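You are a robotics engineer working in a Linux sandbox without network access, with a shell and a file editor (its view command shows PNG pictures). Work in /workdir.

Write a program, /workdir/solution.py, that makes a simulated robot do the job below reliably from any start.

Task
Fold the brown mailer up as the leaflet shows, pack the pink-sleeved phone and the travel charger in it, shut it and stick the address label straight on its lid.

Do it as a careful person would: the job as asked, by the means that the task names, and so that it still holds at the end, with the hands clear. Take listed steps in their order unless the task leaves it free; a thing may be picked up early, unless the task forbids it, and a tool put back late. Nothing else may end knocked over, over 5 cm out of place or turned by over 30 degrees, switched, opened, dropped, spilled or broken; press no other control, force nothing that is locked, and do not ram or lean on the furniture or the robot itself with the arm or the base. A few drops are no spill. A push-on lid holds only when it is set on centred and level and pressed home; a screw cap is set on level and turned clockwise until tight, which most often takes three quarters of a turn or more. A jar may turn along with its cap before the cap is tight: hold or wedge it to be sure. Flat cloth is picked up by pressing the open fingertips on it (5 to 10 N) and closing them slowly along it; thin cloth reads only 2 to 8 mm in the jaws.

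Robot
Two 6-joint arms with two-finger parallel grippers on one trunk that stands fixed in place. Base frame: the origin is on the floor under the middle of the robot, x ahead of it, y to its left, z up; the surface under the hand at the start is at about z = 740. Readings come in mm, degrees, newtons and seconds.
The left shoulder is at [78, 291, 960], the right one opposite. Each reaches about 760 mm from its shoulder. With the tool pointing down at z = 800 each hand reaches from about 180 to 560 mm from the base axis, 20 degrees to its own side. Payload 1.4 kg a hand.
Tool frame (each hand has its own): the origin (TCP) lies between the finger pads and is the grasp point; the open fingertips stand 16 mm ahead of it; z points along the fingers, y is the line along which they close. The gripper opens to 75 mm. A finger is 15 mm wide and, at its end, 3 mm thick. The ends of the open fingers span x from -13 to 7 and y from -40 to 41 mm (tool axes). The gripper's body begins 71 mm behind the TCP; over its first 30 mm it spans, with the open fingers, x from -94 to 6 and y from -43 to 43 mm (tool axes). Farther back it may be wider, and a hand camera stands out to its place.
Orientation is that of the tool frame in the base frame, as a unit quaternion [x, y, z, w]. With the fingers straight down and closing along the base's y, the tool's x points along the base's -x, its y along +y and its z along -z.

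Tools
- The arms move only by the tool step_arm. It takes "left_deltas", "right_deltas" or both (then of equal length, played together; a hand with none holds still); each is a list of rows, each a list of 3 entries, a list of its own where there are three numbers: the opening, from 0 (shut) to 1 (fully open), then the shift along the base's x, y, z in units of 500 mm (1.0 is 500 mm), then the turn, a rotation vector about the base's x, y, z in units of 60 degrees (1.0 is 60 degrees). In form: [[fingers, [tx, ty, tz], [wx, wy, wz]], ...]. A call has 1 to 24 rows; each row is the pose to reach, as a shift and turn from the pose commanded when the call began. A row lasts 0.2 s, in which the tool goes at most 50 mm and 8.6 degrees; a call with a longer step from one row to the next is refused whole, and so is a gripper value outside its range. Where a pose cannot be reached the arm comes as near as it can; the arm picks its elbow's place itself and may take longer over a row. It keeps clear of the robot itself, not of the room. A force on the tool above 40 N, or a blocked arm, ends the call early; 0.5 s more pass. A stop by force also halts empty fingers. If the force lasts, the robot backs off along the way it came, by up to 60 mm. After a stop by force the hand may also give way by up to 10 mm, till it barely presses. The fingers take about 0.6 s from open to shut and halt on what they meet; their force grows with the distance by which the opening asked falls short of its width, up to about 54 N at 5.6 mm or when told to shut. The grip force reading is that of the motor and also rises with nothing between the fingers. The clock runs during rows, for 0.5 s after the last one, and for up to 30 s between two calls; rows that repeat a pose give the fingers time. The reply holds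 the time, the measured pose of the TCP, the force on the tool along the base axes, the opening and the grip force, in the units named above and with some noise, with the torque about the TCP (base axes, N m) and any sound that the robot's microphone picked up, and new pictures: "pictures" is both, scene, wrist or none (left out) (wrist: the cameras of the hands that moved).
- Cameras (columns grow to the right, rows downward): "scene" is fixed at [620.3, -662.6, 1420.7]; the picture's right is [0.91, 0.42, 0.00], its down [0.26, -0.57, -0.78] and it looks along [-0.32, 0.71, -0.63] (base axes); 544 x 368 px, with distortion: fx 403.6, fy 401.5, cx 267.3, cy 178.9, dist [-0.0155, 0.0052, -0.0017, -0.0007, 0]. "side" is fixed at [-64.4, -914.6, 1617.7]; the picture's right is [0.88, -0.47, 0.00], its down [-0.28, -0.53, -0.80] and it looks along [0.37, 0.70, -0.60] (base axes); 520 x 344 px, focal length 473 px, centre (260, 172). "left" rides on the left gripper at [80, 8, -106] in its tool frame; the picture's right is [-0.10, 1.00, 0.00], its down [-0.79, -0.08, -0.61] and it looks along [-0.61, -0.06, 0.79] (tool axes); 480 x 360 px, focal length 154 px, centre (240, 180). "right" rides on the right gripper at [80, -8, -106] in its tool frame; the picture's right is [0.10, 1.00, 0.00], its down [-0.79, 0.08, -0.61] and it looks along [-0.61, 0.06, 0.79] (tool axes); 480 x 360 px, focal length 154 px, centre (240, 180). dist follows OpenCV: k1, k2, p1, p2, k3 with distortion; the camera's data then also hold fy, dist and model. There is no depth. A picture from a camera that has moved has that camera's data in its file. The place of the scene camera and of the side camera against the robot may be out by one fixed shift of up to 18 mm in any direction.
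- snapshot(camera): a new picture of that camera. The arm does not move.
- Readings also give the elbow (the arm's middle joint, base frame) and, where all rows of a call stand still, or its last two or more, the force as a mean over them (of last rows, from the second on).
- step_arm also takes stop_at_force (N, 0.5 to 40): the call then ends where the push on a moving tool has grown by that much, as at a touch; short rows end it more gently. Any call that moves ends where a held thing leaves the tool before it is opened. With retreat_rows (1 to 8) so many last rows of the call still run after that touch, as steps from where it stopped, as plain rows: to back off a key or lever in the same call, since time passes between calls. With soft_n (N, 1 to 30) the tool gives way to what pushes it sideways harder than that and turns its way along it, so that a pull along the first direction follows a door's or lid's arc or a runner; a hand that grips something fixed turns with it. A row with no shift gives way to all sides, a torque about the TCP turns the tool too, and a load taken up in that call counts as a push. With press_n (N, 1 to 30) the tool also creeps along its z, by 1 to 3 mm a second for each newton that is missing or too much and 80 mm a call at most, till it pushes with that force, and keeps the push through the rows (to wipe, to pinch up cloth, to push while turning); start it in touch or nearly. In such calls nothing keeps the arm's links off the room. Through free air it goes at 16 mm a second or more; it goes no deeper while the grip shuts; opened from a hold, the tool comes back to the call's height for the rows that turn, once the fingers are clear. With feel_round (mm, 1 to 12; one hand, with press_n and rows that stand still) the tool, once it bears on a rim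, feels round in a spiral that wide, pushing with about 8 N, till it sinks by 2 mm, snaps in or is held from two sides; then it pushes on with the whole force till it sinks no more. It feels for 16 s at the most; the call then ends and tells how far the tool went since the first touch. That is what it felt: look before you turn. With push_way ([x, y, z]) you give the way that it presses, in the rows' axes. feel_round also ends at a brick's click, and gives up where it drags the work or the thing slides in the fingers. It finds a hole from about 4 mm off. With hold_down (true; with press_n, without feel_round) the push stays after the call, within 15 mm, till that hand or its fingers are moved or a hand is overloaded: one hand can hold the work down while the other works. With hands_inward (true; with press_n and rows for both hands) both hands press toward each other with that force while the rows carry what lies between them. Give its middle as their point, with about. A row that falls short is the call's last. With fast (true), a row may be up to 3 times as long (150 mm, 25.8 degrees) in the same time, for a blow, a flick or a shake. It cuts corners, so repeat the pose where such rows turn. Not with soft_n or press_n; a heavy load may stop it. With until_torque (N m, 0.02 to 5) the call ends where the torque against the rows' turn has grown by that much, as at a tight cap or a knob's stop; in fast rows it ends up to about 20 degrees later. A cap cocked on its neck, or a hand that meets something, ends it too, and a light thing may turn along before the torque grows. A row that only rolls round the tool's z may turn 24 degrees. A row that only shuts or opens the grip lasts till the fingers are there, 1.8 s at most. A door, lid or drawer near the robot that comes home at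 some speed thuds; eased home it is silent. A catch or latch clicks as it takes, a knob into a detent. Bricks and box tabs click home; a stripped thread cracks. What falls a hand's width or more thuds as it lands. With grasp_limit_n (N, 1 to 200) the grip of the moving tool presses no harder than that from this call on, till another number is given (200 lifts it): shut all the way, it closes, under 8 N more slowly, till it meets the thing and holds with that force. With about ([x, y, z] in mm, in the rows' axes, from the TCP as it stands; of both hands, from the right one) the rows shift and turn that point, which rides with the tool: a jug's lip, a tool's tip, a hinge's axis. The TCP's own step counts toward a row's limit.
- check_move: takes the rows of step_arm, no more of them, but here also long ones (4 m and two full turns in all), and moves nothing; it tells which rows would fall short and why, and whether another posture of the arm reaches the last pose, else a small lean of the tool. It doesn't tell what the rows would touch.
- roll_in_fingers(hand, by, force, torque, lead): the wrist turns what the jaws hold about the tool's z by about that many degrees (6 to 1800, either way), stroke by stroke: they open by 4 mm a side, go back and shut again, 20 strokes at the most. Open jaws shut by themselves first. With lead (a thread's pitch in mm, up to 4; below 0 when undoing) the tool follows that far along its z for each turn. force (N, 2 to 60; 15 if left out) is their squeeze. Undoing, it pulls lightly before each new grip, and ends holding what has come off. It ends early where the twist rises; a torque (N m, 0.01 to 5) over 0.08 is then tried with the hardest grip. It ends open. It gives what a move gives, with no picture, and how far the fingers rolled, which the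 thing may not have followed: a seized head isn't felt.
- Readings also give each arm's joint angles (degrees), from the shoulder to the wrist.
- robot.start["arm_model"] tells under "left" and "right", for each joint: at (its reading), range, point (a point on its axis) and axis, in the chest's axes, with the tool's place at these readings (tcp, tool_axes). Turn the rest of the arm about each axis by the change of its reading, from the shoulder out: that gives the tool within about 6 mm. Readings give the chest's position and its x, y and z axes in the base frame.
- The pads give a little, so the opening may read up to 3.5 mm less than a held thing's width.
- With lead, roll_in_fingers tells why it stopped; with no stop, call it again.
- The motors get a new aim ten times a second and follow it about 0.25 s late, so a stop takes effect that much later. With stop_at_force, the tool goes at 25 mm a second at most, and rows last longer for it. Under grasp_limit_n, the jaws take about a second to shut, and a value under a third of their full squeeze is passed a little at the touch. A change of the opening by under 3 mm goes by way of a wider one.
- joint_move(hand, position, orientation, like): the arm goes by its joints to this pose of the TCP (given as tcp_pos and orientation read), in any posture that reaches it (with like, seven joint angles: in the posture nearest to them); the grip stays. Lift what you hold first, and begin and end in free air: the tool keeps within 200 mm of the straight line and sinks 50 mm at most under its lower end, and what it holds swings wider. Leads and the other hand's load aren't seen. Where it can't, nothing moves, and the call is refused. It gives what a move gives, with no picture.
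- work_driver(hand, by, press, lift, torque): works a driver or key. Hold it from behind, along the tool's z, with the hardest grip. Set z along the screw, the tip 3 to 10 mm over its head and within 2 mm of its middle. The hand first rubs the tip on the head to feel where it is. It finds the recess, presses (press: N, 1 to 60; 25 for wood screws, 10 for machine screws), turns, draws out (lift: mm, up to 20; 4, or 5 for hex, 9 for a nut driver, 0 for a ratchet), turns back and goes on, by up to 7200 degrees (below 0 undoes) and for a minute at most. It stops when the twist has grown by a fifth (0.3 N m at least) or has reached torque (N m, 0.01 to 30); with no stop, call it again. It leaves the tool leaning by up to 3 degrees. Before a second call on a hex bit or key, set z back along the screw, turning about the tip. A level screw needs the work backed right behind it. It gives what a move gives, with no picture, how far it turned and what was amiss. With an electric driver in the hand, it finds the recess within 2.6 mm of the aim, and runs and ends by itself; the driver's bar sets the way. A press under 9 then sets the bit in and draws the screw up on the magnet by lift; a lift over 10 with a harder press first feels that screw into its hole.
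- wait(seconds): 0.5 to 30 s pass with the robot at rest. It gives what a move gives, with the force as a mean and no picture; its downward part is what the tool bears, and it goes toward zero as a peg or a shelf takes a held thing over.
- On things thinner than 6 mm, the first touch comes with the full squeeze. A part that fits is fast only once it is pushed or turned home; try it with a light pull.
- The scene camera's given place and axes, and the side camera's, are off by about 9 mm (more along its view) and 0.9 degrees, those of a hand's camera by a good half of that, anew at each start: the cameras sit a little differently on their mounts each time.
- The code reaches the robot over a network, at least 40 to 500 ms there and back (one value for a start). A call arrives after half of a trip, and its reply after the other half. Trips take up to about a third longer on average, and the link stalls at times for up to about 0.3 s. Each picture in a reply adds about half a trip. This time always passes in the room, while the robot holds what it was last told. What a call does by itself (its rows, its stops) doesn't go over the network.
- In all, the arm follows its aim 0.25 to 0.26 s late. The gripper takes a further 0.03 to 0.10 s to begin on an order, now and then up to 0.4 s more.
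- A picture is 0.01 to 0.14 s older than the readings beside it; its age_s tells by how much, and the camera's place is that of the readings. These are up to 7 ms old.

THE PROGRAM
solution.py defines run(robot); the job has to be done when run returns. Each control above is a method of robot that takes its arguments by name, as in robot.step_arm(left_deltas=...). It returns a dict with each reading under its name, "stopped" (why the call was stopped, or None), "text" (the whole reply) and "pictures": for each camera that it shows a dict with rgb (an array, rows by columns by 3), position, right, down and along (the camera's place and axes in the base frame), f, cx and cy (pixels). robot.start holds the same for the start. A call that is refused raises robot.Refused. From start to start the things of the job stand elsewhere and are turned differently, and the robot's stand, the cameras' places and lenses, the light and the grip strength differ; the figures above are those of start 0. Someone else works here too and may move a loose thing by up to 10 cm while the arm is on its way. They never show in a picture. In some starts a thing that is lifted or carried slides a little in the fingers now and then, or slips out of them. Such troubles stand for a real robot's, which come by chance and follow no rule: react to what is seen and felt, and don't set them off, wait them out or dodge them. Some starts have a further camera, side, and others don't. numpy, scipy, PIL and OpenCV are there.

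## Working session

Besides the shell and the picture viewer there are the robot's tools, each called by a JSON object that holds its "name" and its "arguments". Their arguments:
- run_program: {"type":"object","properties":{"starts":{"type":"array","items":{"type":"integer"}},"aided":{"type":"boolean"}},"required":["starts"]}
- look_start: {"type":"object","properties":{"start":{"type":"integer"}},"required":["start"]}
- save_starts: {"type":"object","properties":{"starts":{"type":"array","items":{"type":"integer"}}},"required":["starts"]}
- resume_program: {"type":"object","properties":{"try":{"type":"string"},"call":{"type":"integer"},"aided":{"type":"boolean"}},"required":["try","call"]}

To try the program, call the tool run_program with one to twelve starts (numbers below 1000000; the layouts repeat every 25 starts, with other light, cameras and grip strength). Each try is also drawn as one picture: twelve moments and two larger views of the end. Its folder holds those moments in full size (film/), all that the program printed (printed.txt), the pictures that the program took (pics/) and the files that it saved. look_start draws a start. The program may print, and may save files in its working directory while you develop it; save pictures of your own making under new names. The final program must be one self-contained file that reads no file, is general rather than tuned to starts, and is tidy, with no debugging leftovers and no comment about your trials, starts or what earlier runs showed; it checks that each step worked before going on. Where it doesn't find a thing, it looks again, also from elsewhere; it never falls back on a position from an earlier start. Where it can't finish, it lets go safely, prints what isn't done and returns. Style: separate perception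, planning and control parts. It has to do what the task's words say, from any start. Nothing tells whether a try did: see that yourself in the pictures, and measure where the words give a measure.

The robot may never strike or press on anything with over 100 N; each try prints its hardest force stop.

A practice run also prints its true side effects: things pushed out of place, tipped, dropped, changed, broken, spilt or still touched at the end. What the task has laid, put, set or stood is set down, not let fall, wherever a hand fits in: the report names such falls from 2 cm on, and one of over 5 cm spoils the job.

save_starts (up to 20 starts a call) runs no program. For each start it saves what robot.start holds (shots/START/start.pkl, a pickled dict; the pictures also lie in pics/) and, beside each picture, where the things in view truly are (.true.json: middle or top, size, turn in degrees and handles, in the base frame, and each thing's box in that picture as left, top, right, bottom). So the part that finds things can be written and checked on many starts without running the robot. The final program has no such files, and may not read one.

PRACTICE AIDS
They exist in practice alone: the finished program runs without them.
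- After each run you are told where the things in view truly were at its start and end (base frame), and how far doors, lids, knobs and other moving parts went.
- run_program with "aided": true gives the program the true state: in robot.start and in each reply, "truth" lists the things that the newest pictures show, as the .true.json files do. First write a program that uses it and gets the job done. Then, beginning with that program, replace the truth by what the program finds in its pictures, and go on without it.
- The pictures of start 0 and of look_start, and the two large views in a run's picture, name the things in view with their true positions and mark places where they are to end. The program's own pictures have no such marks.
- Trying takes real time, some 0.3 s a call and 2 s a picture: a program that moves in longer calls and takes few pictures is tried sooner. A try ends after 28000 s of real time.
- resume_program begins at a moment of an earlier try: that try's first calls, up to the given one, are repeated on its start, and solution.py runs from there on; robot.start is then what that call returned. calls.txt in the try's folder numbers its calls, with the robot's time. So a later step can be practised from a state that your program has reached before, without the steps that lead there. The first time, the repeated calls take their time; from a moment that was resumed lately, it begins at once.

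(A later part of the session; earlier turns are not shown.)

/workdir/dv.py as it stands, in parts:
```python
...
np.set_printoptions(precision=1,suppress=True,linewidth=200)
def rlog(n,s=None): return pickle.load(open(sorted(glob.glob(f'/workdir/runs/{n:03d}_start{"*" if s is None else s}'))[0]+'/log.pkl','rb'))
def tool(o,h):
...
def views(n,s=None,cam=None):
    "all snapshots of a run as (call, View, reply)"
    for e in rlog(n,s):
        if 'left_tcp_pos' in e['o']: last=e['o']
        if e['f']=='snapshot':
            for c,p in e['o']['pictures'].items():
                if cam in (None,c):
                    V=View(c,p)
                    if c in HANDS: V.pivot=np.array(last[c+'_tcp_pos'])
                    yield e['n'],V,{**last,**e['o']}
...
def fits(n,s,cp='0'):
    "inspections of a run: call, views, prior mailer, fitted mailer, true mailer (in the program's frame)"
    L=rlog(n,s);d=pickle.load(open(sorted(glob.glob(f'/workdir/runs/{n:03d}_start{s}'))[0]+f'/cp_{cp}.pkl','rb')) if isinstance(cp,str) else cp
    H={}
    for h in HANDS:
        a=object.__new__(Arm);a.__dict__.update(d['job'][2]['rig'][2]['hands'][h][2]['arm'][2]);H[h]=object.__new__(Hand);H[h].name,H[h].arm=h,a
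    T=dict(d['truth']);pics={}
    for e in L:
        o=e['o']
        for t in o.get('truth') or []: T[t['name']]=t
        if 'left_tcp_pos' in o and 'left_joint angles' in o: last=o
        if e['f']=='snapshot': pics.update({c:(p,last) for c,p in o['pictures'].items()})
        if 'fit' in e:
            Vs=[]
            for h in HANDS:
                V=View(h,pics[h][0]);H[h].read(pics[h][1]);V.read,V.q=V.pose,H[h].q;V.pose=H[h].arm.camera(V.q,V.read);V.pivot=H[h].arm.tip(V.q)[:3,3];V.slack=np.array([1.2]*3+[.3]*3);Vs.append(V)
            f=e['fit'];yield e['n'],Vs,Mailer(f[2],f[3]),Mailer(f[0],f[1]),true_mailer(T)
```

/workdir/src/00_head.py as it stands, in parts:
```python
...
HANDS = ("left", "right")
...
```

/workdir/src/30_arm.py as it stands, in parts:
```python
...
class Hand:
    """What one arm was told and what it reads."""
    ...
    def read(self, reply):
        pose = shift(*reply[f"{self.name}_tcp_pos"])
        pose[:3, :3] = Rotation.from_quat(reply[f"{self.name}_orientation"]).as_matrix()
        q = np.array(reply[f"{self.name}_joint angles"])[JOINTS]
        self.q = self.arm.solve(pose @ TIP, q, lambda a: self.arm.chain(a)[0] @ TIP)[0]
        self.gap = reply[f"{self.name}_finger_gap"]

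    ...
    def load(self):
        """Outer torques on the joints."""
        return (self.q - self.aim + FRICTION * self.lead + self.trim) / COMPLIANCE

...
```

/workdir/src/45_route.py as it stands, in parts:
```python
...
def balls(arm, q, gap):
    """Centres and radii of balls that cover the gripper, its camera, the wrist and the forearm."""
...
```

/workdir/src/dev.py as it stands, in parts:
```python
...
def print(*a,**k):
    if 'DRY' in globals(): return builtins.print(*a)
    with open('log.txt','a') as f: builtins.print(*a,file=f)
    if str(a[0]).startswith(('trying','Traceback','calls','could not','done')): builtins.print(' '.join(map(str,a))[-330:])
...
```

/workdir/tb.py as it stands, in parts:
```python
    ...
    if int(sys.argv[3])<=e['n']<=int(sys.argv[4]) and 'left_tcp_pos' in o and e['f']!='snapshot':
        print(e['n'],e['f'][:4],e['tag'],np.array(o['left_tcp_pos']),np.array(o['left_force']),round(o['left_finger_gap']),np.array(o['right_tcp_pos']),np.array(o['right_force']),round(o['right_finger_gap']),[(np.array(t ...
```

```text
truly, parts that move: brown mailer front wall turns from 90 (shut) to 0 (open) degrees: 0 at the start, 0 to 152.9 on the way, 88.8 at the end; brown mailer left front ear turns from 90 (shut) to 0 (open) degrees: -0 at the start, -50.7 to 172 on the way, 89.5 at the end; brown mailer left inner wall turns from 90 (shut) to 0 (open) degrees: 0 at the start, 0 to 111.3 on the way, 98.4 at the end; brown mailer left wall top turns from 90 (shut) to 0 (open) degrees: 0 at the start, 0 to 97 on the way, 80.8 at the end; brown mailer left outer wall turns from 90 (shut) to 0 (open) degrees: -0 at the start, -0.2 to 90.4 on the way, 89.6 at the end; brown mailer right front ear turns from 90 (shut) to 0 (open) degrees: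 -0 at the start, -50.9 to 172 on the way, 89.5 at the end; brown mailer right outer wall turns from 90 (shut) to 0 (open) degrees: -0 at the start, -6.2 to 90.4 on the way, 89.6 at the end; brown mailer left back ear turns from 90 (shut) to 0 (open) degrees: 0 at the start, -22.3 to 172 on the way, 89.5 at the end
calls 461 real 1369

start 19: the program ran to its end; ended at 1026 s after 462 calls; force stops 0; side effects: none; picture: runs/077_start19/film.png
truly, at the start (base frame, mm): brown mailer middle [480.0, 66.0, 741.0], turned -152.0 degrees; pink-sleeved phone middle [331.0, 246.0, 748.0], turned 101.0 degrees; brown mailer inside top [482.0, 62.0, 743.0], turned -152.0 degrees; travel charger middle [452.0, 325.0, 749.0], turned 29.0 degrees; address label middle [294.0, -356.0, 815.0], turned -89.0 degrees; brown mailer right inner wall middle [310.0, -23.0, 741.0], turned to 0.0 degrees (shut 90.0, open 0.0); brown mailer right front ear middle [335.0, 85.0, 741.0], turned to -0.0 degrees (shut 90.0, open 0.0); brown mailer right wall top middle [338.0, -9.0, 741.0], turned to 0.0 degrees (shut 90.0, open 0.0); brown mailer right outer wall middle [367.0, 7.0, 741.0], turned to -0.0 degrees (shut 90.0, open 0.0); brown mailer front wall middle [440.0, 141.0, 741.0], turned to 0.0 degrees (shut 90.0, open 0.0); brown mailer right back ear middle [413.0, -64.0, 741.0], turned to 0.0 degrees (shut 90.0, open 0.0); brown mailer right lid wing middle [463.0, -135.0, 741.0], turned to 0.0 degrees (shut 90.0, open 0.0); brown mailer left front ear middle [547.0, 196.0, 741.0], turned to -0.0 degrees (shut 90.0, open 0.0); brown mailer back wall middle [520.0, -10.0, 741.0], turned to -0.0 degrees (shut 90.0, open 0.0); label feeder middle [337.0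, -355.0, 777.0], turned -89.0 degrees; brown mailer lid middle [559.0, -84.0, 741.0], turned to -0.0 degrees (shut 90.0, open 0.0)
truly, at the end (base frame, mm): brown mailer middle [367.0, 109.0, 794.0], turned -103.0 degrees; pink-sleeved phone middle [401.0, 400.0, 749.0], turned -135.0 degrees; brown mailer inside top [370.0, 108.0, 790.0], turned -103.0 degrees; travel charger middle [452.0, 325.0, 749.0], turned 29.0 degrees; address label middle [294.0, -356.0, 815.0], turned -89.0 degrees; brown mailer left front ear middle [405.0, 205.0, 840.0], turned to 72.7 degrees (shut 90.0, open 0.0); brown mailer front wall middle [370.0, 108.0, 861.0], turned to 81.1 degrees (shut 90.0, open 0.0); brown mailer left inner wall middle [452.0, 233.0, 816.0], turned to 77.8 degrees (shut 90.0, open 0.0); brown mailer left wall top middle [430.0, 250.0, 805.0], turned to 11.8 degrees (shut 90.0, open 0.0); brown mailer left outer wall middle [409.0, 226.0, 799.0], turned to 28.7 degrees (shut 90.0, open 0.0); brown mailer left back ear middle [437.0, 192.0, 767.0], turned to 85.0 degrees (shut 90.0, open 0.0); brown mailer right inner wall middle [339.0, -80.0, 800.0], turned to 1.2 degrees (shut 90.0, open 0.0); brown mailer right front ear middle [357.0, 6.0, 840.0], turned to 72.3 degrees (shut 90.0, open 0.0); brown mailer left lid wing middle [524.0, 183.0, 744.0], turned to 0.6 degrees (shut 90.0, open 0.0); brown mailer right wall top middle [340.0, -48.0, 798.0], turned to 1.1 degrees (shut 90.0, open 0.0); brown mailer back wall middle [417.0, 97.0, 742.0], turned to 68.9 degrees (shut 90.0, open 0.0)
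truly, parts that move: brown mailer right inner wall turns from 90 (shut) to 0 (open) degrees: 0 at the start, -1.4 to 7.3 on the way, 1.2 at the end; brown mailer right front ear turns from 90 (shut) to 0 (open) degrees: -0 at the start, -49.3 to 172 on the way, 72.3 at the end; brown mailer right wall top turns from 90 (shut) to 0 (open) degrees: 0 at the start, -1.4 to 8.2 on the way, 1.1 at the end; brown mailer right outer wall turns from 90 (shut) to 0 (open) degrees: -0 at the start, -25 to 17.5 on the way, 10.2 at the end; brown mailer front wall turns from 90 (shut) to 0 (open) degrees: 0 at the start, 0 to 152.4 on the way, 81.1 at the end; brown mailer right back ear turns from 90 (shut) to 0 (open) degrees: 0 at the start, -24.3 to 172 on the way, 28.3 at the end; brown mailer right lid wing turns from 90 (shut) to 0 (open) degrees: 0 at the start, -16.6 to 14.2 on the way, -2.8 at the end; brown mailer left front ear turns from 90 (shut) to 0 (open) degrees: -0 at the start, -49.1 to 172 on the way, 72.7 at the end
trying again: the side wall does not stand between the fingers
trying again: the side wall does not stand between the fingers
could not fold the side walls: the card did not stay folded in 4 tries
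could not fold the side walls: the mailer is nowhere to be seen
Traceback run:2367 experiment:2375 steps:2355 AssertionError()
calls 462 real 1333
```

```bash
cd /workdir; for s in 8 10 17 19; do echo "=== $s"; sed -n '/== fold the side/,$p' runs/077_start$s/log.txt | cut -c1-190 | head -22; done
```

```text
=== 8
== fold the side walls t=725
edge l[-196.5 -5.1 4.6] e[0.8 -1.4 2.1] F[4.2 0.7 -3.9] g44 | 406,32,741 -90 t0 lbe=91 bw=87
lifted l[-153.7 -7.2 88.6] e[8.1 -2.9 -1.3] F[1.9 -0.4 -0.3] g44 | liw=11 lwt=12 low=38
up l[-144.5 -6.5 88.4] e[2.3 -1.1 2.1] F[1.3 0.6 -0.7] g75 | 406,31,741 -90 t0 liw=6 lwt=7 low=78 lfe=88
over l[-105.6 -16.4 84.4] e[-1.3 -0.1 -1.6] F[1.4 -0.3 -0.3] g75 | liw=13 lwt=22 low=90 lfe=90
level l[-81.8 -17.4 39.8] e[-1.7 -0.3 -0.6] F[0.9 0.2 -2.3] g75 | liw=11 lwt=86
near l[-87.6 -20.3 23.7] e[1.5 4.9 5.9] F[0.8 0.1 -2.8] g25 | 407,31,741 -90 t0 liw=61 lwt=98
  #246 step_arm stopped in row 2 (left hand): the held thing left the tool; the commanded pose is now the measured one
squeezed l[-96. -20.4 22.8] e[-1.2 -2.4 -1.2] F[-0.1 -0.1 0.6] g8 | 407,32,742 -90 t0 liw=112 lwt=68 TAB u91.88 z3.10
eased l[-95.8 -20.8 4.8] e[-1. -2.8 0.8] F[0.3 1. -1.5] g12 | 407,32,741 -90 t0 liw=109 lbe=90 TAB u90.40 z3.03
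open l[-98.6 -20.6 4.7] e[-3.8 -2.6 0.7] F[0.7 0.9 -1.5] g22 |  TAB u90.50 z3.02
squeezed l[-95.4 -15.2 26. ] e[-0.6 2.8 2. ] F[0.4 0.6 -1.4] g9 | 407,32,742 -90 t0 lwt=70 TAB u91.90 z2.88
  #252 step_arm heard: click, click
eased l[-94.5 -18.3 4.7] e[0.3 -0.3 0.7] F[0. 0.5 -0.7] g11 | 407,32,741 -90 t0 liw=98 lwt=81 TAB u90.66 z1.73
open l[-100. -18.5 4.8] e[-5.2 -0.5 0.8] F[0.9 0.4 -1.1] g22 |  TAB u90.66 z1.73
FIT#261 [397.6 28.7 -90.6] in532 sh0.92 fo0.77 d[-9.4 -3.3 -0.6] fw=92(86) lwt=90(81) liw=90(98)
edge r[195.8 -4.4 2.9] e[-1.5 -0.7 0.4] F[-3.9 0.3 -2.9] g44 | 
lifted r[150.2 -5.3 90.4] e[-11.7 -1. 0.5] F[-1.8 0. -0.5] g44 | row=41 rwt=11 riw=10
up r[143.3 -6.6 87.3] e[-3.5 -1.1 1. ] F[-1. 0.6 -0.5] g75 | row=78 rwt=8 riw=7
over r[106.4 -15.6 84.6] e[2.1 0.7 -1.4] F[-1.4 -0.5 -0.4] g74 | rfe=90 row=90 rwt=19 riw=13
level r[79.5 -16. 40.1] e[-0.6 1.1 -0.3] F[-0. -0.1 -1.2] g75 | rwt=84 riw=11
  #279 step_arm right hand out of reach, approached as far as the arm can: row 11 (row 11: the arm would meet the other arm; short by 5.0 mm and 1.0 degrees)
=== 10
== fold the side walls t=847
edge l[-196.2 -6.9 3.1] e[1.1 -3.3 0.6] F[4. 0.5 -2.6] g45 | 401,-4,741 -90 t0 lbe=90
lifted l[-153.7 -7.9 87.4] e[8.2 -3.7 -2.5] F[1.7 -0.1 -0.3] g44 | low=39 lwt=11 liw=10
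up l[-143.5 -6.7 87.6] e[3.3 -1.3 1.4] F[0.7 0.3 0.2] g74 | low=78 lwt=7 liw=6
over l[-106.1 -17.4 83.9] e[-1.8 -1.1 -2.1] F[1.1 -0.6 0.3] g74 | lfe=90 low=90 lwt=21 liw=13
level l[-80.4 -18.3 40. ] e[-0.2 -1.2 -0.3] F[0.3 0.3 -1.2] g74 | lwt=84
near l[-86.3 -21.4 21.5] e[2.8 3.8 3.6] F[0.3 -0.2 -1.1] g26 | lwt=98 liw=59
  #318 step_arm stopped in row 2 (left hand): the held thing left the tool; the commanded pose is now the measured one
squeezed l[-96.1 -19.8 23.3] e[-1.3 -1.8 -0.7] F[-0.3 0.1 0.6] g9 | 401,-4,742 -90 t0 lwt=69 liw=111 TAB u91.86 z3.06
eased l[-94. -17.8 7. ] e[0.8 0.2 3. ] F[-0.2 0.4 -1.3] g13 | 402,-4,741 -90 t0 liw=107 TAB u88.23 z3.12
open l[-93.8 -17. 4.6] e[1. 1. 0.6] F[-0.5 -0.1 0.3] g22 | lwt=73 liw=99 TAB u83.01 z3.48
squeezed l[-95.8 -14.6 27.5] e[-1. 3.4 3.5] F[0.5 0.4 -1.7] g9 | 402,-4,742 -90 t0 lwt=68 liw=112 TAB u91.88 z3.10
eased l[-94.5 -12.9 10.4] e[0.3 5.1 6.4] F[0.3 0.4 -2.7] g12 | 402,-4,741 -90 t0 liw=107 TAB u88.44 z3.11
open l[-93.5 -12.3 11.1] e[1.3 5.7 7.1] F[0.2 0.4 -2.9] g22 | lwt=70 liw=101 TAB u82.40 z3.89
FIT#334 [403.7 -9.1 -90.2] in505 sh0.91 fo0.71 d[ 1.7 -5.1 -0.2] low=52(52) lwt=46(53) liw=64(64)
again l[-84.7 -19.4 40.8] e[1.3 1.3 1.7] F[1.1 -0.3 -1.2] g75 | lfe=87 low=61 lbe=88 lwt=53 liw=64
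near l[-76.2 -16. 36.3] e[12.9 9.2 18.4] F[0.3 1.5 -8.8] g56 | fw=90 lfe=118 low=87 lwt=2 liw=115
trying again: the side wall does not stand between the fingers
  #342 step_arm stopped in row 3 (left hand): the held thing left the tool; the commanded pose is now the measured one
FIT#353 [399.7 -34.5 -88.9] in441 sh0.83 fo0.61 d[ 2.7 -5.5 -0.9] lwt=46(22) liw=38(68)
pinch r[45.1 -60.5 46.6] e[0.1 -2.4 -0.9] F[0. 0.3 0.3] g3 | 395,-27,742 -88 t0 lfe=91 bw=81 lid=1 lwt=22 liw=68
carried r[46.6 -58.9 47.1] e[1.6 -0.8 -0.5] F[-0.2 0.2 -0.2] g3 | 399,-6,742 -90 t0 
=== 17
== fold the side walls t=713
pinch r[45.5 -60.4 46.5] e[0.5 -2.3 -1.1] F[0. 0.1 0.3] g2 | 376,53,742 -88 t0 fw=89 bw=83 lid=1
carried r[46.6 -59.2 47. ] e[1.6 -1.1 -0.5] F[-0.4 0.2 -0.4] g2 | 384,87,742 -89 t1 
FIT#239 [400.3 84. -89.9] in575 sh0.94 fo0.75 d[16.3 -3. -0.9] fw=76(85)
edge l[-203.8 -6.5 4.2] e[-6.5 -2.9 1.7] F[5.3 0.3 -4.5] g45 | 384,88,741 -89 t0 fw=85 lbe=90
lifted l[-155.3 -7.5 86.8] e[6.5 -3.3 -3.1] F[2.2 0. -0.6] g44 | 384,87,741 -89 t0 liw=12 lwt=13 low=36
up l[-144.1 -7. 88.3] e[2.8 -1.6 2.1] F[1. 0.4 -0.2] g73 | liw=7 lwt=8 low=78
over l[-106.1 -14.3 86. ] e[-1.8 2. 0. ] F[2.4 0.4 -2.3] g73 | lfe=93 liw=13 lwt=20 low=91 lbe=92
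level l[-81.4 -14.8 41.2] e[-1.2 2.2 0.8] F[0.8 -0.1 -2.3] g73 | liw=17 lwt=80
near l[-87.7 -17.8 23.8] e[1.4 7.3 5.9] F[0.5 -0.2 -2.6] g24 | lfe=92 liw=63 lwt=96 bw=86
squeezed l[-94.1 -17.7 25. ] e[0.7 0.3 1. ] F[-0.5 -0.1 0. ] g8 | lfe=90 liw=111 lwt=69 lbe=90 TAB u91.95 z3.03
eased l[-94. -18.5 4.3] e[0.8 -0.5 0.3] F[-0.3 0.1 -0.2] g11 | 384,88,741 -89 t0 liw=99 lwt=80 TAB u90.88 z1.80
open l[-97.2 -19.1 4.3] e[-2.4 -1.1 0.3] F[0.3 0.2 -0.6] g22 |  TAB u90.68 z1.80
  #263 step_arm heard: click, click
squeezed l[-94.5 -15. 26.5] e[0.3 3. 2.5] F[0.1 0.3 -1.8] g9 | 384,88,742 -89 t0  TAB u91.91 z1.76
eased l[-93.9 -19.8 3.9] e[0.9 -1.8 -0.1] F[-0.3 0.2 -0. ] g12 | 384,88,741 -89 t0  TAB u90.66 z1.71
open l[-98.6 -20.3 4. ] e[-3.8 -2.3 0. ] F[0.5 0.3 -0.7] g22 |  TAB u90.66 z1.71
FIT#271 [401. 84.2 -90.2] in547 sh0.90 fo0.75 d[17. -3.8 -1.2] fw=78(85) lwt=90(81) liw=90(98)
edge r[196.5 -5.8 3.9] e[-0.8 -2.1 1.4] F[-4.2 0.5 -3.2] g44 | 385,88,741 -89 t0 
lifted r[151.2 -5.6 91.4] e[-10.7 -1.4 1.6] F[-2.2 0.5 -1.7] g44 | rwt=11 row=41 riw=10
up r[143.6 -6.7 87.8] e[-3.2 -1.3 1.5] F[-0.8 0.3 -0.3] g75 | rwt=7 row=79 riw=6
over r[107.2 -15.3 85.4] e[2.9 1. -0.7] F[-2.4 0.2 -1.7] g75 | rwt=19 row=90 riw=13
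=== 19
== fold the side walls t=717
edge l[-196.9 -6.5 1.5] e[0.4 -2.9 -1. ] F[3.9 0.3 -1.9] g45 | 396,5,741 -89 t0 lbe=90
lifted l[-153.1 -7.3 87.9] e[8.8 -3.1 -2. ] F[1.6 -0.4 0.1] g44 | low=41 lwt=10 liw=9
up l[-144.7 -6.6 85.7] e[2.2 -1.1 -0.5] F[0.8 -0. -0.2] g73 | 397,5,741 -89 t0 low=77 lwt=8 liw=7
over l[-106.7 -16.6 83.3] e[-2.4 -0.3 -2.7] F[2.8 0.9 -2.4] g73 | low=90 lwt=20 liw=13
level l[-80.8 -17.1 39.1] e[-0.7 -0. -1.3] F[0. -0.2 -0.9] g73 | lwt=84 liw=12
near l[-88.7 -19. 23.1] e[0.4 6.2 5.2] F[0.8 -0.2 -2. ] g24 | lwt=96 liw=63
squeezed l[-94.8 -18.5 25.6] e[0. -0.5 1.6] F[-0.2 0.3 -0.9] g9 | 397,5,742 -89 t0 lwt=69 liw=111 TAB u91.96 z3.06
eased l[-94. -17. 5.6] e[0.8 1. 1.6] F[-0.2 0.3 -0.9] g12 | 397,5,741 -89 t0 liw=108 TAB u89.05 z3.07
open l[-93.7 -16.7 5.1] e[1.1 1.3 1.1] F[-0.3 -0. -0.3] g22 | lwt=73 liw=99 TAB u83.81 z3.29
squeezed l[-95.7 -16.2 24.5] e[-0.9 1.8 0.5] F[-0. -0.3 0.1] g8 | lwt=69 liw=111 TAB u91.95 z3.00
eased l[-94. -17. 6.] e[0.8 1. 2. ] F[-0.1 0.1 -0.9] g12 | liw=108 TAB u89.16 z3.08
open l[-94.9 -17.7 4.6] e[-0.1 0.3 0.6] F[-0.1 0. -0.3] g22 |  TAB u89.26 z3.06
FIT#277 [404. 4.9 -89.5] in532 sh0.92 fo0.72 d[ 7. -0.1 -0.5] fw=78(84) low=53(52) lwt=46(50) liw=64(65) rfe=80(87)
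again l[-85.2 -18.8 39.3] e[0.8 1.9 0.2] F[1.1 -0.3 -0.9] g75 | lfe=87 low=61 lwt=52 liw=65
near l[-76.9 -17.1 35.1] e[12.2 8. 17.3] F[0.3 1.3 -8.7] g57 | fw=90 lfe=118 low=86 lwt=3 liw=114
trying again: the side wall does not stand between the fingers
  #285 step_arm stopped in row 4 (left hand): the held thing left the tool; the commanded pose is now the measured one
FIT#296 [396.8 -11.3 -91.3] in481 sh0.90 fo0.68 d[ 5.8 -1.3 -0.3] lwt=46(23) liw=38(66) rfe=80(87)
pinch r[44.8 -61.1 47.9] e[-0.2 -3. 0.4] F[-0. 0.4 -0.5] g3 | 388,-8,742 -91 t0 lfe=89 bw=81 lid=1 lwt=23 liw=66
carried r[44. -59.2 47. ] e[-1. -1.1 -0.6] F[-0.1 0.4 -0.2] g3 | 395,8,742 -90 t0 bw=79
FIT#303 [400.8 7.2 -89.8] in492 sh0.91 fo0.70 d[ 5.8 -0.8 0.2] lwt=46(23) liw=38(66) rfe=80(87)
```

```bash
cd /workdir && sed -n '/== fold the side/,$p' runs/077_start17/log.txt | cut -c1-190 | sed -n 23,36p; sed -n '/== fold the side/,$p' runs/077_start8/log.txt | cut -c1-190 | sed -n 23,30p; for d in runs/076_start* runs/077_start*; do echo "$d $(grep -E '^(squeezed|eased)' $d/log.txt | sed -E 's/^(s|e)[a-z]* (l|r)\[[^]]*\] e\[ ?([-0-9.]*) ([-0-9.]*) ([-0-9.]*) ?\].* g([0-9]*) .*TAB u([0-9.]*) z([0-9.]*)/\1\2:\3,\5,g\6,\7,\8/' | head -8 | tr '\n' ' ')"; done
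```

```text
level r[81. -15.5 42.2] e[0.9 1.6 1.8] F[-0.9 0.1 -2.5] g75 | rwt=82 riw=12
near r[86.3 -19.9 26.7] e[-2.8 5.3 8.9] F[-1. 0.3 -3.3] g26 | rwt=96 riw=58
squeezed r[94.3 -18.4 29.2] e[-0.5 -0.4 5.2] F[-0.2 0.9 -1.9] g8 | 386,88,741 -89 t0 rwt=68 riw=112 TAB u91.80 z3.16
eased r[94.4 -18.8 3.6] e[-0.4 -0.8 -0.4] F[0.2 0.1 0.4] g11 | riw=109 TAB u90.50 z3.03
open r[97.5 -18.9 4.1] e[2.7 -0.9 0.1] F[-0.2 0. -0.1] g22 |  TAB u90.50 z3.03
squeezed r[94.9 -18.5 25.5] e[0.1 -0.5 1.5] F[-0.1 0.3 -0.7] g9 | 387,87,742 -89 t0 rwt=70 TAB u91.91 z2.92
eased r[94.7 -18.5 3.8] e[-0.1 -0.5 -0.2] F[0.2 -0. 0.4] g12 | 387,87,741 -89 t0  TAB u90.61 z3.03
open r[98.5 -19.6 4.4] e[3.7 -1.6 0.4] F[-0.4 0.2 -0.5] g22 |  TAB u90.50 z3.03
FIT#301 [403.4 84.2 -89.7] in539 sh0.91 fo0.75 d[16.4 -2.8 -0.7] fw=86(85) lwt=90(81) liw=90(98) row=53(52) rwt=46(51) riw=64(65)
again r[87.1 -17.9 40.2] e[1.1 2.8 1.1] F[-1.8 -0.2 -1.5] g75 | rfe=88 rwt=53 row=60 riw=65 rbe=88
near r[76. -17. 37.7] e[-13.1 8.2 19.8] F[-0.6 1.3 -7.4] g57 | 386,87,741 -90 t0 rfe=119 rwt=3 row=86 riw=113 fw=90
trying again: the side wall does not stand between the fingers
FIT#319 [396.9 106. -90.8] in502 sh0.90 fo0.72 d[17.9 -4. -0.8] low=83(90) lwt=90(81) liw=90(98) rwt=46(22) riw=38(67)
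pinch l[-46.4 -60.8 44.4] e[-1.4 -2.7 -3.1] F[0. 0.1 1.9] g3 | 378,110,742 -90 t0 rfe=90 rwt=22
trying again: a hand fell short of its goal
  #280 step_arm left hand out of reach, approached as far as the arm can: row 1 (row 1: the arm would meet the other arm; short by 8.0 mm and 1.0 degrees)
  #281 step_arm right hand out of reach, approached as far as the arm can: row 1 (row 1: the arm would meet the other arm; short by 5.0 mm and 1.0 degrees)
FIT#291 [375.3 30. -89.5] in338 sh0.86 fo0.50 d[-13.7 -1. -0.5] fw=91(86) lwt=90(81) liw=90(98) row=51(52) rwt=48(57) riw=38(30)
pinch r[44.8 -58.2 45.6] e[-0.2 -0.1 -2. ] F[0.4 -0.3 1.2] g2 | 385,31,742 -89 t0 fw=89 rfe=88 row=52 rwt=57 riw=30 rbe=88 lid=-0
carried r[45.3 -60. 46.3] e[0.3 -1.9 -1.3] F[0.1 0.3 0.4] g2 | 406,31,742 -89 t1 
FIT#298 [397.5 29.5 -89.7] in475 sh0.91 fo0.71 d[-8.5 -1.5 -0.7] lfe=85(90) lwt=90(81) liw=90(98) rwt=48(57) riw=38(30)
again r[81.9 -18.8 49.9] e[1.1 -1.4 -1.8] F[-1. -0.2 0.6] g75 | 406,31,741 -89 t0 row=69
runs/076_start0 sl:-0.2,3.2,g8,91.94,2.99 el:0.,-0.6,g12,90.64,1.58 sr:0.6,0.8,g9,91.95,3.00 er:0.6,0.2,g11,90.90,1.89 sr:0.7,2.3,g9,91.82,1.85 er:1.1,0.2,g12,90.77,1.77 
runs/076_start1 sl:-2.,37.6,g7,84.50,3.26 eased l[-95.4 -3.6 60.2] e[-0.6 14.4 56.2] F[ 3.5 6.4 -26.9] g12 | 397,-8,741 -89 t0 lfe=98 lwt=68 liw=62 lbe=100 sl:-0.9,37.6,g7,82.70,3.27 eased l[-94.2 -3.4 59.7] e[0.6 14.6 55.7] F[ 3.4 6.4 -26.6] g12 | lfe=100 lwt=65 liw=61 lbe=102 sl:-1.3,-3.3,g9,91.81,3.18 el:-0.4,0.2,g12,89.78,3.06 sl:-0.8,2.,g9,91.85,3.27 el:0.6,2.4,g12,89.69,3.10 
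runs/076_start11 sl:1.1,-0.9,g8,91.90,3.15 el:1.,-0.5,g12,90.66,2.22 sl:-0.2,2.3,g9,91.90,2.22 el:-0.8,-0.6,g12,91.40,1.81 sr:-1.2,5.9,g8,91.86,3.06 er:-2.6,9.8,g12,88.24,3.11 sr:-1.1,-1.2,g9,91.89,3.13 er:-1.8,6.1,g12,88.85,3.08 
runs/076_start13 sl:-1.,-0.8,g9,91.93,2.97 el:-0.4,0.1,g11,90.50,3.03 sl:-0.5,0.9,g8,91.81,2.90 el:0.2,0.2,g11,90.69,1.87 sr:0.6,5.,g9,91.88,3.10 er:0.6,-0.2,g11,90.61,1.98 sr:1.,1.7,g9,91.93,1.84 er:-0.,-0.1,g12,90.66,1.72 
runs/076_start22 sl:-1.3,2.,g9,91.84,3.01 el:-1.2,-0.7,g11,90.65,1.67 sr:0.7,2.3,g9,91.85,3.04 er:0.3,-0.8,g12,90.09,3.04 sr:0.8,1.2,g8,91.89,3.38 er:0.7,-0.8,g12,90.82,2.01 
runs/076_start4 sl:-1.,1.2,g8,91.84,3.01 el:-1.1,-0.5,g11,91.17,1.69 sr:0.5,1.8,g9,91.93,2.96 er:0.3,-0.6,g12,90.64,1.63 
runs/076_start5 sl:0.,-0.3,g9,91.96,3.03 el:-0.3,-0.2,g11,90.78,1.83 sr:-1.4,5.9,g9,91.89,3.13 er:0.,-0.3,g11,90.97,1.70 
runs/076_start6 sl:-1.3,-1.1,g9,91.89,3.11 el:0.1,-0.4,g12,90.65,2.55 sl:-0.9,1.3,g9,91.96,2.43 el:-1.8,0.6,g11,90.68,1.85 sr:0.7,-0.1,g8,91.87,3.07 er:0.5,0.,g12,90.68,1.84 
runs/077_start10 sl:-1.3,-0.7,g9,91.86,3.06 el:0.8,3.,g13,88.23,3.12 sl:-1.,3.5,g9,91.88,3.10 el:0.3,6.4,g12,88.44,3.11 squeezed l[-75.1 -19.2 31.3] e[19.7 -1.2 7.3] F[-2.2 1.5 -2.7] g56 | bw=90 low=86 lbe=131 eased l[-75.3 -20. 29.8] e[19.5 -2. 25.8] F[-0.1 4.8 -13.8] g55 | lwt=-7 liw=120 squeezed l[-75.2 -18.6 30.2] e[19.6 -0.6 6.2] F[-2.6 1.2 -1.6] g55 | 399,-6,741 -90 t0 lbe=128 eased l[-76. -19.8 28.7] e[18.8 -1.8 24.7] F[-0.2 4.5 -13. ] g54 | lbe=125 
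runs/077_start12 sl:-0.4,1.2,g8,91.89,3.13 el:-0.5,-1.1,g11,90.66,1.75 sr:-0.8,0.,g9,91.92,2.95 er:-1.2,-0.8,g11,90.40,3.02 sr:-0.8,3.,g9,91.79,2.85 er:-1.1,-0.9,g12,90.60,1.93 
runs/077_start14 sl:-1.4,0.9,g9,91.85,3.03 el:-0.,-0.5,g11,90.68,1.80 sr:0.2,0.2,g9,91.86,3.06 er:-0.7,-0.5,g12,90.67,1.77 
runs/077_start15 sl:0.1,-1.2,g9,91.84,3.01 el:0.2,-0.4,g11,90.50,3.03 sl:0.1,1.5,g9,91.92,2.94 el:1.,-0.4,g12,90.67,1.79 sr:-0.9,5.3,g9,91.94,2.99 er:-0.9,-0.2,g12,91.49,1.76 
runs/077_start16 sl:-0.1,-1.2,g9,91.86,3.06 el:-1.5,0.2,g11,91.49,1.75 sr:-0.6,3.7,g9,91.81,2.93 er:-1.6,1.9,g12,88.85,3.08 sr:0.4,1.,g9,91.86,3.06 er:0.1,-0.4,g11,90.67,1.75 
runs/077_start17 sl:0.7,1.,g8,91.95,3.03 el:0.8,0.3,g11,90.88,1.80 sl:0.3,2.5,g9,91.91,1.76 el:0.9,-0.1,g12,90.66,1.71 sr:-0.5,5.2,g8,91.80,3.16 er:-0.4,-0.4,g11,90.50,3.03 sr:0.1,1.5,g9,91.91,2.92 er:-0.1,-0.2,g12,90.61,3.03 
runs/077_start18 sl:-0.6,2.,g9,91.86,3.07 el:-0.6,0.7,g12,90.67,1.78 sr:0.9,-0.2,g9,91.86,3.04 er:0.8,0.4,g12,90.40,3.04 sr:0.6,2.4,g9,91.84,3.00 er:1.,-0.,g11,90.91,1.95 
runs/077_start19 sl:0.,1.6,g9,91.96,3.06 el:0.8,1.6,g12,89.05,3.07 sl:-0.9,0.5,g8,91.95,3.00 el:0.8,2.,g12,89.16,3.08 squeezed l[-80.4 -15.4 30.3] e[14.4 2.6 6.3] F[-1.6 0.6 -2.1] g56 | 397,8,741 -91 t0 low=81 lbe=94 eased l[-83.5 -16.2 29.8] e[11.3 1.8 25.8] F[ 0.9 4.1 -14.8] g56 | low=79 lbe=88 lwt=2 squeezed l[-83.6 -14.8 29.7] e[11.2 3.2 5.7] F[-1.2 0.3 -1.9] g56 |  eased l[-79.2 -15.4 19.2] e[15.6 2.6 15.2] F[-1.1 2.1 -7.4] g50 | 397,8,742 -91 t0 bw=84 low=84 lbe=90 lwt=-2 liw=126 
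runs/077_start3 sl:0.,1.7,g8,91.96,3.04 el:-0.2,1.8,g10,90.61,3.04 sl:-0.3,2.6,g9,91.85,3.03 el:0.,0.,g12,90.70,1.92 sr:0.5,2.6,g8,91.95,3.03 er:-0.8,-0.4,g11,90.66,1.73 
runs/077_start7 sl:-0.6,-0.4,g9,91.84,3.00 el:-0.5,-0.1,g11,90.98,1.76 sr:-0.1,2.9,g9,91.78,3.10 er:-0.4,-0.1,g12,90.66,1.73 
runs/077_start8 sl:-1.2,-1.2,g8,91.88,3.10 el:-1.,0.8,g12,90.40,3.03 sl:-0.6,2.,g9,91.90,2.88 el:0.3,0.7,g11,90.66,1.73 squeezed r[92.5 -14.9 33.2] e[-2.3 3.1 9.2] F[-0.6 0.6 -4.6] g58 | row=71 eased r[93.1 -15.9 32.4] e[-1.7 2.1 28.4] F[-2.7 4.4 -15.4] g58 |  squeezed r[92.5 -14.8 33.3] e[-2.3 3.2 9.3] F[-0.7 0.8 -4.8] g58 |  eased r[93.1 -15.6 32.7] e[-1.7 2.4 28.7] F[-2.8 4.4 -15.4] g58 |  
runs/077_start9 sl:0.1,0.5,g8,91.93,2.96 el:0.2,-0.9,g12,90.62,2.06 sl:0.2,0.8,g8,91.84,1.90 el:-0.4,-0.8,g12,90.68,1.80 sr:1.,4.5,g9,91.93,2.98 er:-0.7,4.6,g12,88.34,3.12 sr:0.1,1.6,g8,91.85,3.04 er:0.6,0.5,g12,90.66,2.21 
```

```bash
cd /workdir && cat > t50.py <<'EOF'
exec(open('dv.py').read())
import os,sys
# smallest arm-to-arm clearance (read frame, balls) by tag
res={}
for d in sorted(glob.glob('runs/07[6-9]_start*')+glob.glob('runs/0[89]*_start*')):
    if not os.path.exists(d+'/log.pkl'): continue
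    L=pickle.load(open(d+'/log.pkl','rb'));st=L[0]['o']
    H=[Hand(h,st) for h in HANDS];best={}
    for e in L:
        o=e['o']
        if 'left_joint angles' not in o or e['f']=='snapshot' or np.linalg.norm(np.subtract(o['left_tcp_pos'],o['right_tcp_pos']))>260: continue
        B=[]
        for h in H: h.read(o);B.append(balls(h.arm,h.q,h.gap))
        D=np.linalg.norm(B[0][0][:,None]-B[1][0],axis=-1)-B[0][1][:,None]-B[1][1];k=np.unravel_index(D.argmin(),D.shape)
        t=e['tag'].split()[0] if e['tag'] else ''
        if 'other arm' in o['text']: print('GUARD',d[5:],e['n'],t,round(D.min()),k)
        if D.min()<best.get(t,(1e9,))[0]: best[t]=(round(D.min()),int(k[0]),int(k[1]),d[5:].replace('_start','_'))
    for t,v in best.items(): res.setdefault(t,[]).append(v)
for t,v in sorted(res.items(),key=lambda x:min(x[1])):
    v.sort()
    if v[0][0]<30: print(t,'med',v[len(v)//2][0],v[:4])
EOF
python3 t50.py
```

```text
GUARD 076_start11 360 pinch -4 (np.int64(27), np.int64(19))
GUARD 076_start11 380 grip 6 (np.int64(26), np.int64(15))
GUARD 076_start11 410 grip 14 (np.int64(26), np.int64(15))
GUARD 076_start11 437 grip 14 (np.int64(26), np.int64(15))
GUARD 076_start11 466 grip 15 (np.int64(26), np.int64(15))
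GUARD 076_start11 495 grip 14 (np.int64(26), np.int64(15))
GUARD 077_start8 279 level 5 (np.int64(27), np.int64(27))
GUARD 077_start8 280 level 5 (np.int64(27), np.int64(27))
GUARD 077_start8 281 level 6 (np.int64(27), np.int64(27))
GUARD 077_start8 372 p18 -2 (np.int64(27), np.int64(27))
laid med 7 [(-5, 1, 0, '077_18'), (0, 2, 1, '077_3'), (1, 1, 0, '077_16'), (1, 1, 8, '077_7')]
pinch med 128 [(-4, 27, 19, '076_11'), (83, 27, 17, '076_5'), (89, 18, 27, '076_13'), (117, 15, 9, '077_8')]
p18 med 137 [(-2, 27, 27, '077_8'), (137, 15, 12, '076_13'), (142, 15, 12, '077_3')]
near med 27 [(0, 4, 15, '077_10'), (7, 4, 15, '077_19'), (8, 7, 12, '077_17'), (8, 7, 12, '077_8')]
again med 9 [(2, 15, 13, '077_8'), (6, 27, 27, '076_1'), (8, 4, 15, '077_19'), (9, 4, 15, '077_10')]
level med 18 [(4, 27, 27, '077_8'), (6, 27, 27, '077_18'), (8, 27, 27, '076_1'), (10, 27, 27, '076_6')]
grip med 66 [(6, 27, 15, '076_11'), (44, 27, 15, '077_18'), (54, 27, 15, '077_3'), (57, 27, 15, '077_9')]
eased med 24 [(7, 7, 12, '077_8'), (12, 20, 7, '076_1'), (13, 4, 15, '077_10'), (18, 7, 12, '077_17')]
open med 30 [(7, 7, 12, '077_8'), (13, 4, 15, '077_10'), (17, 0, 7, '076_1'), (18, 4, 7, '077_19')]
squeezed med 23 [(8, 7, 12, '077_8'), (13, 4, 15, '077_10'), (14, 27, 27, '076_1'), (18, 7, 12, '077_17')]
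on med 22 [(11, 15, 15, '076_5'), (14, 15, 15, '077_18'), (16, 7, 15, '077_7'), (16, 15, 15, '077_3')]
carried med 107 [(15, 15, 9, '077_8'), (29, 7, 9, '077_17'), (30, 1, 7, '077_19'), (30, 2, 7, '076_1')]
over med 33 [(17, 15, 9, '076_5'), (17, 15, 9, '077_8'), (20, 15, 9, '076_13'), (24, 1, 7, '076_11')]
round med 36 [(20, 7, 7, '077_18'), (25, 7, 7, '076_11'), (27, 7, 7, '077_3'), (29, 7, 7, '076_5')]
behind med 32 [(22, 15, 15, '077_8'), (24, 7, 7, '076_11'), (25, 15, 7, '076_5'), (25, 15, 7, '077_18')]
```

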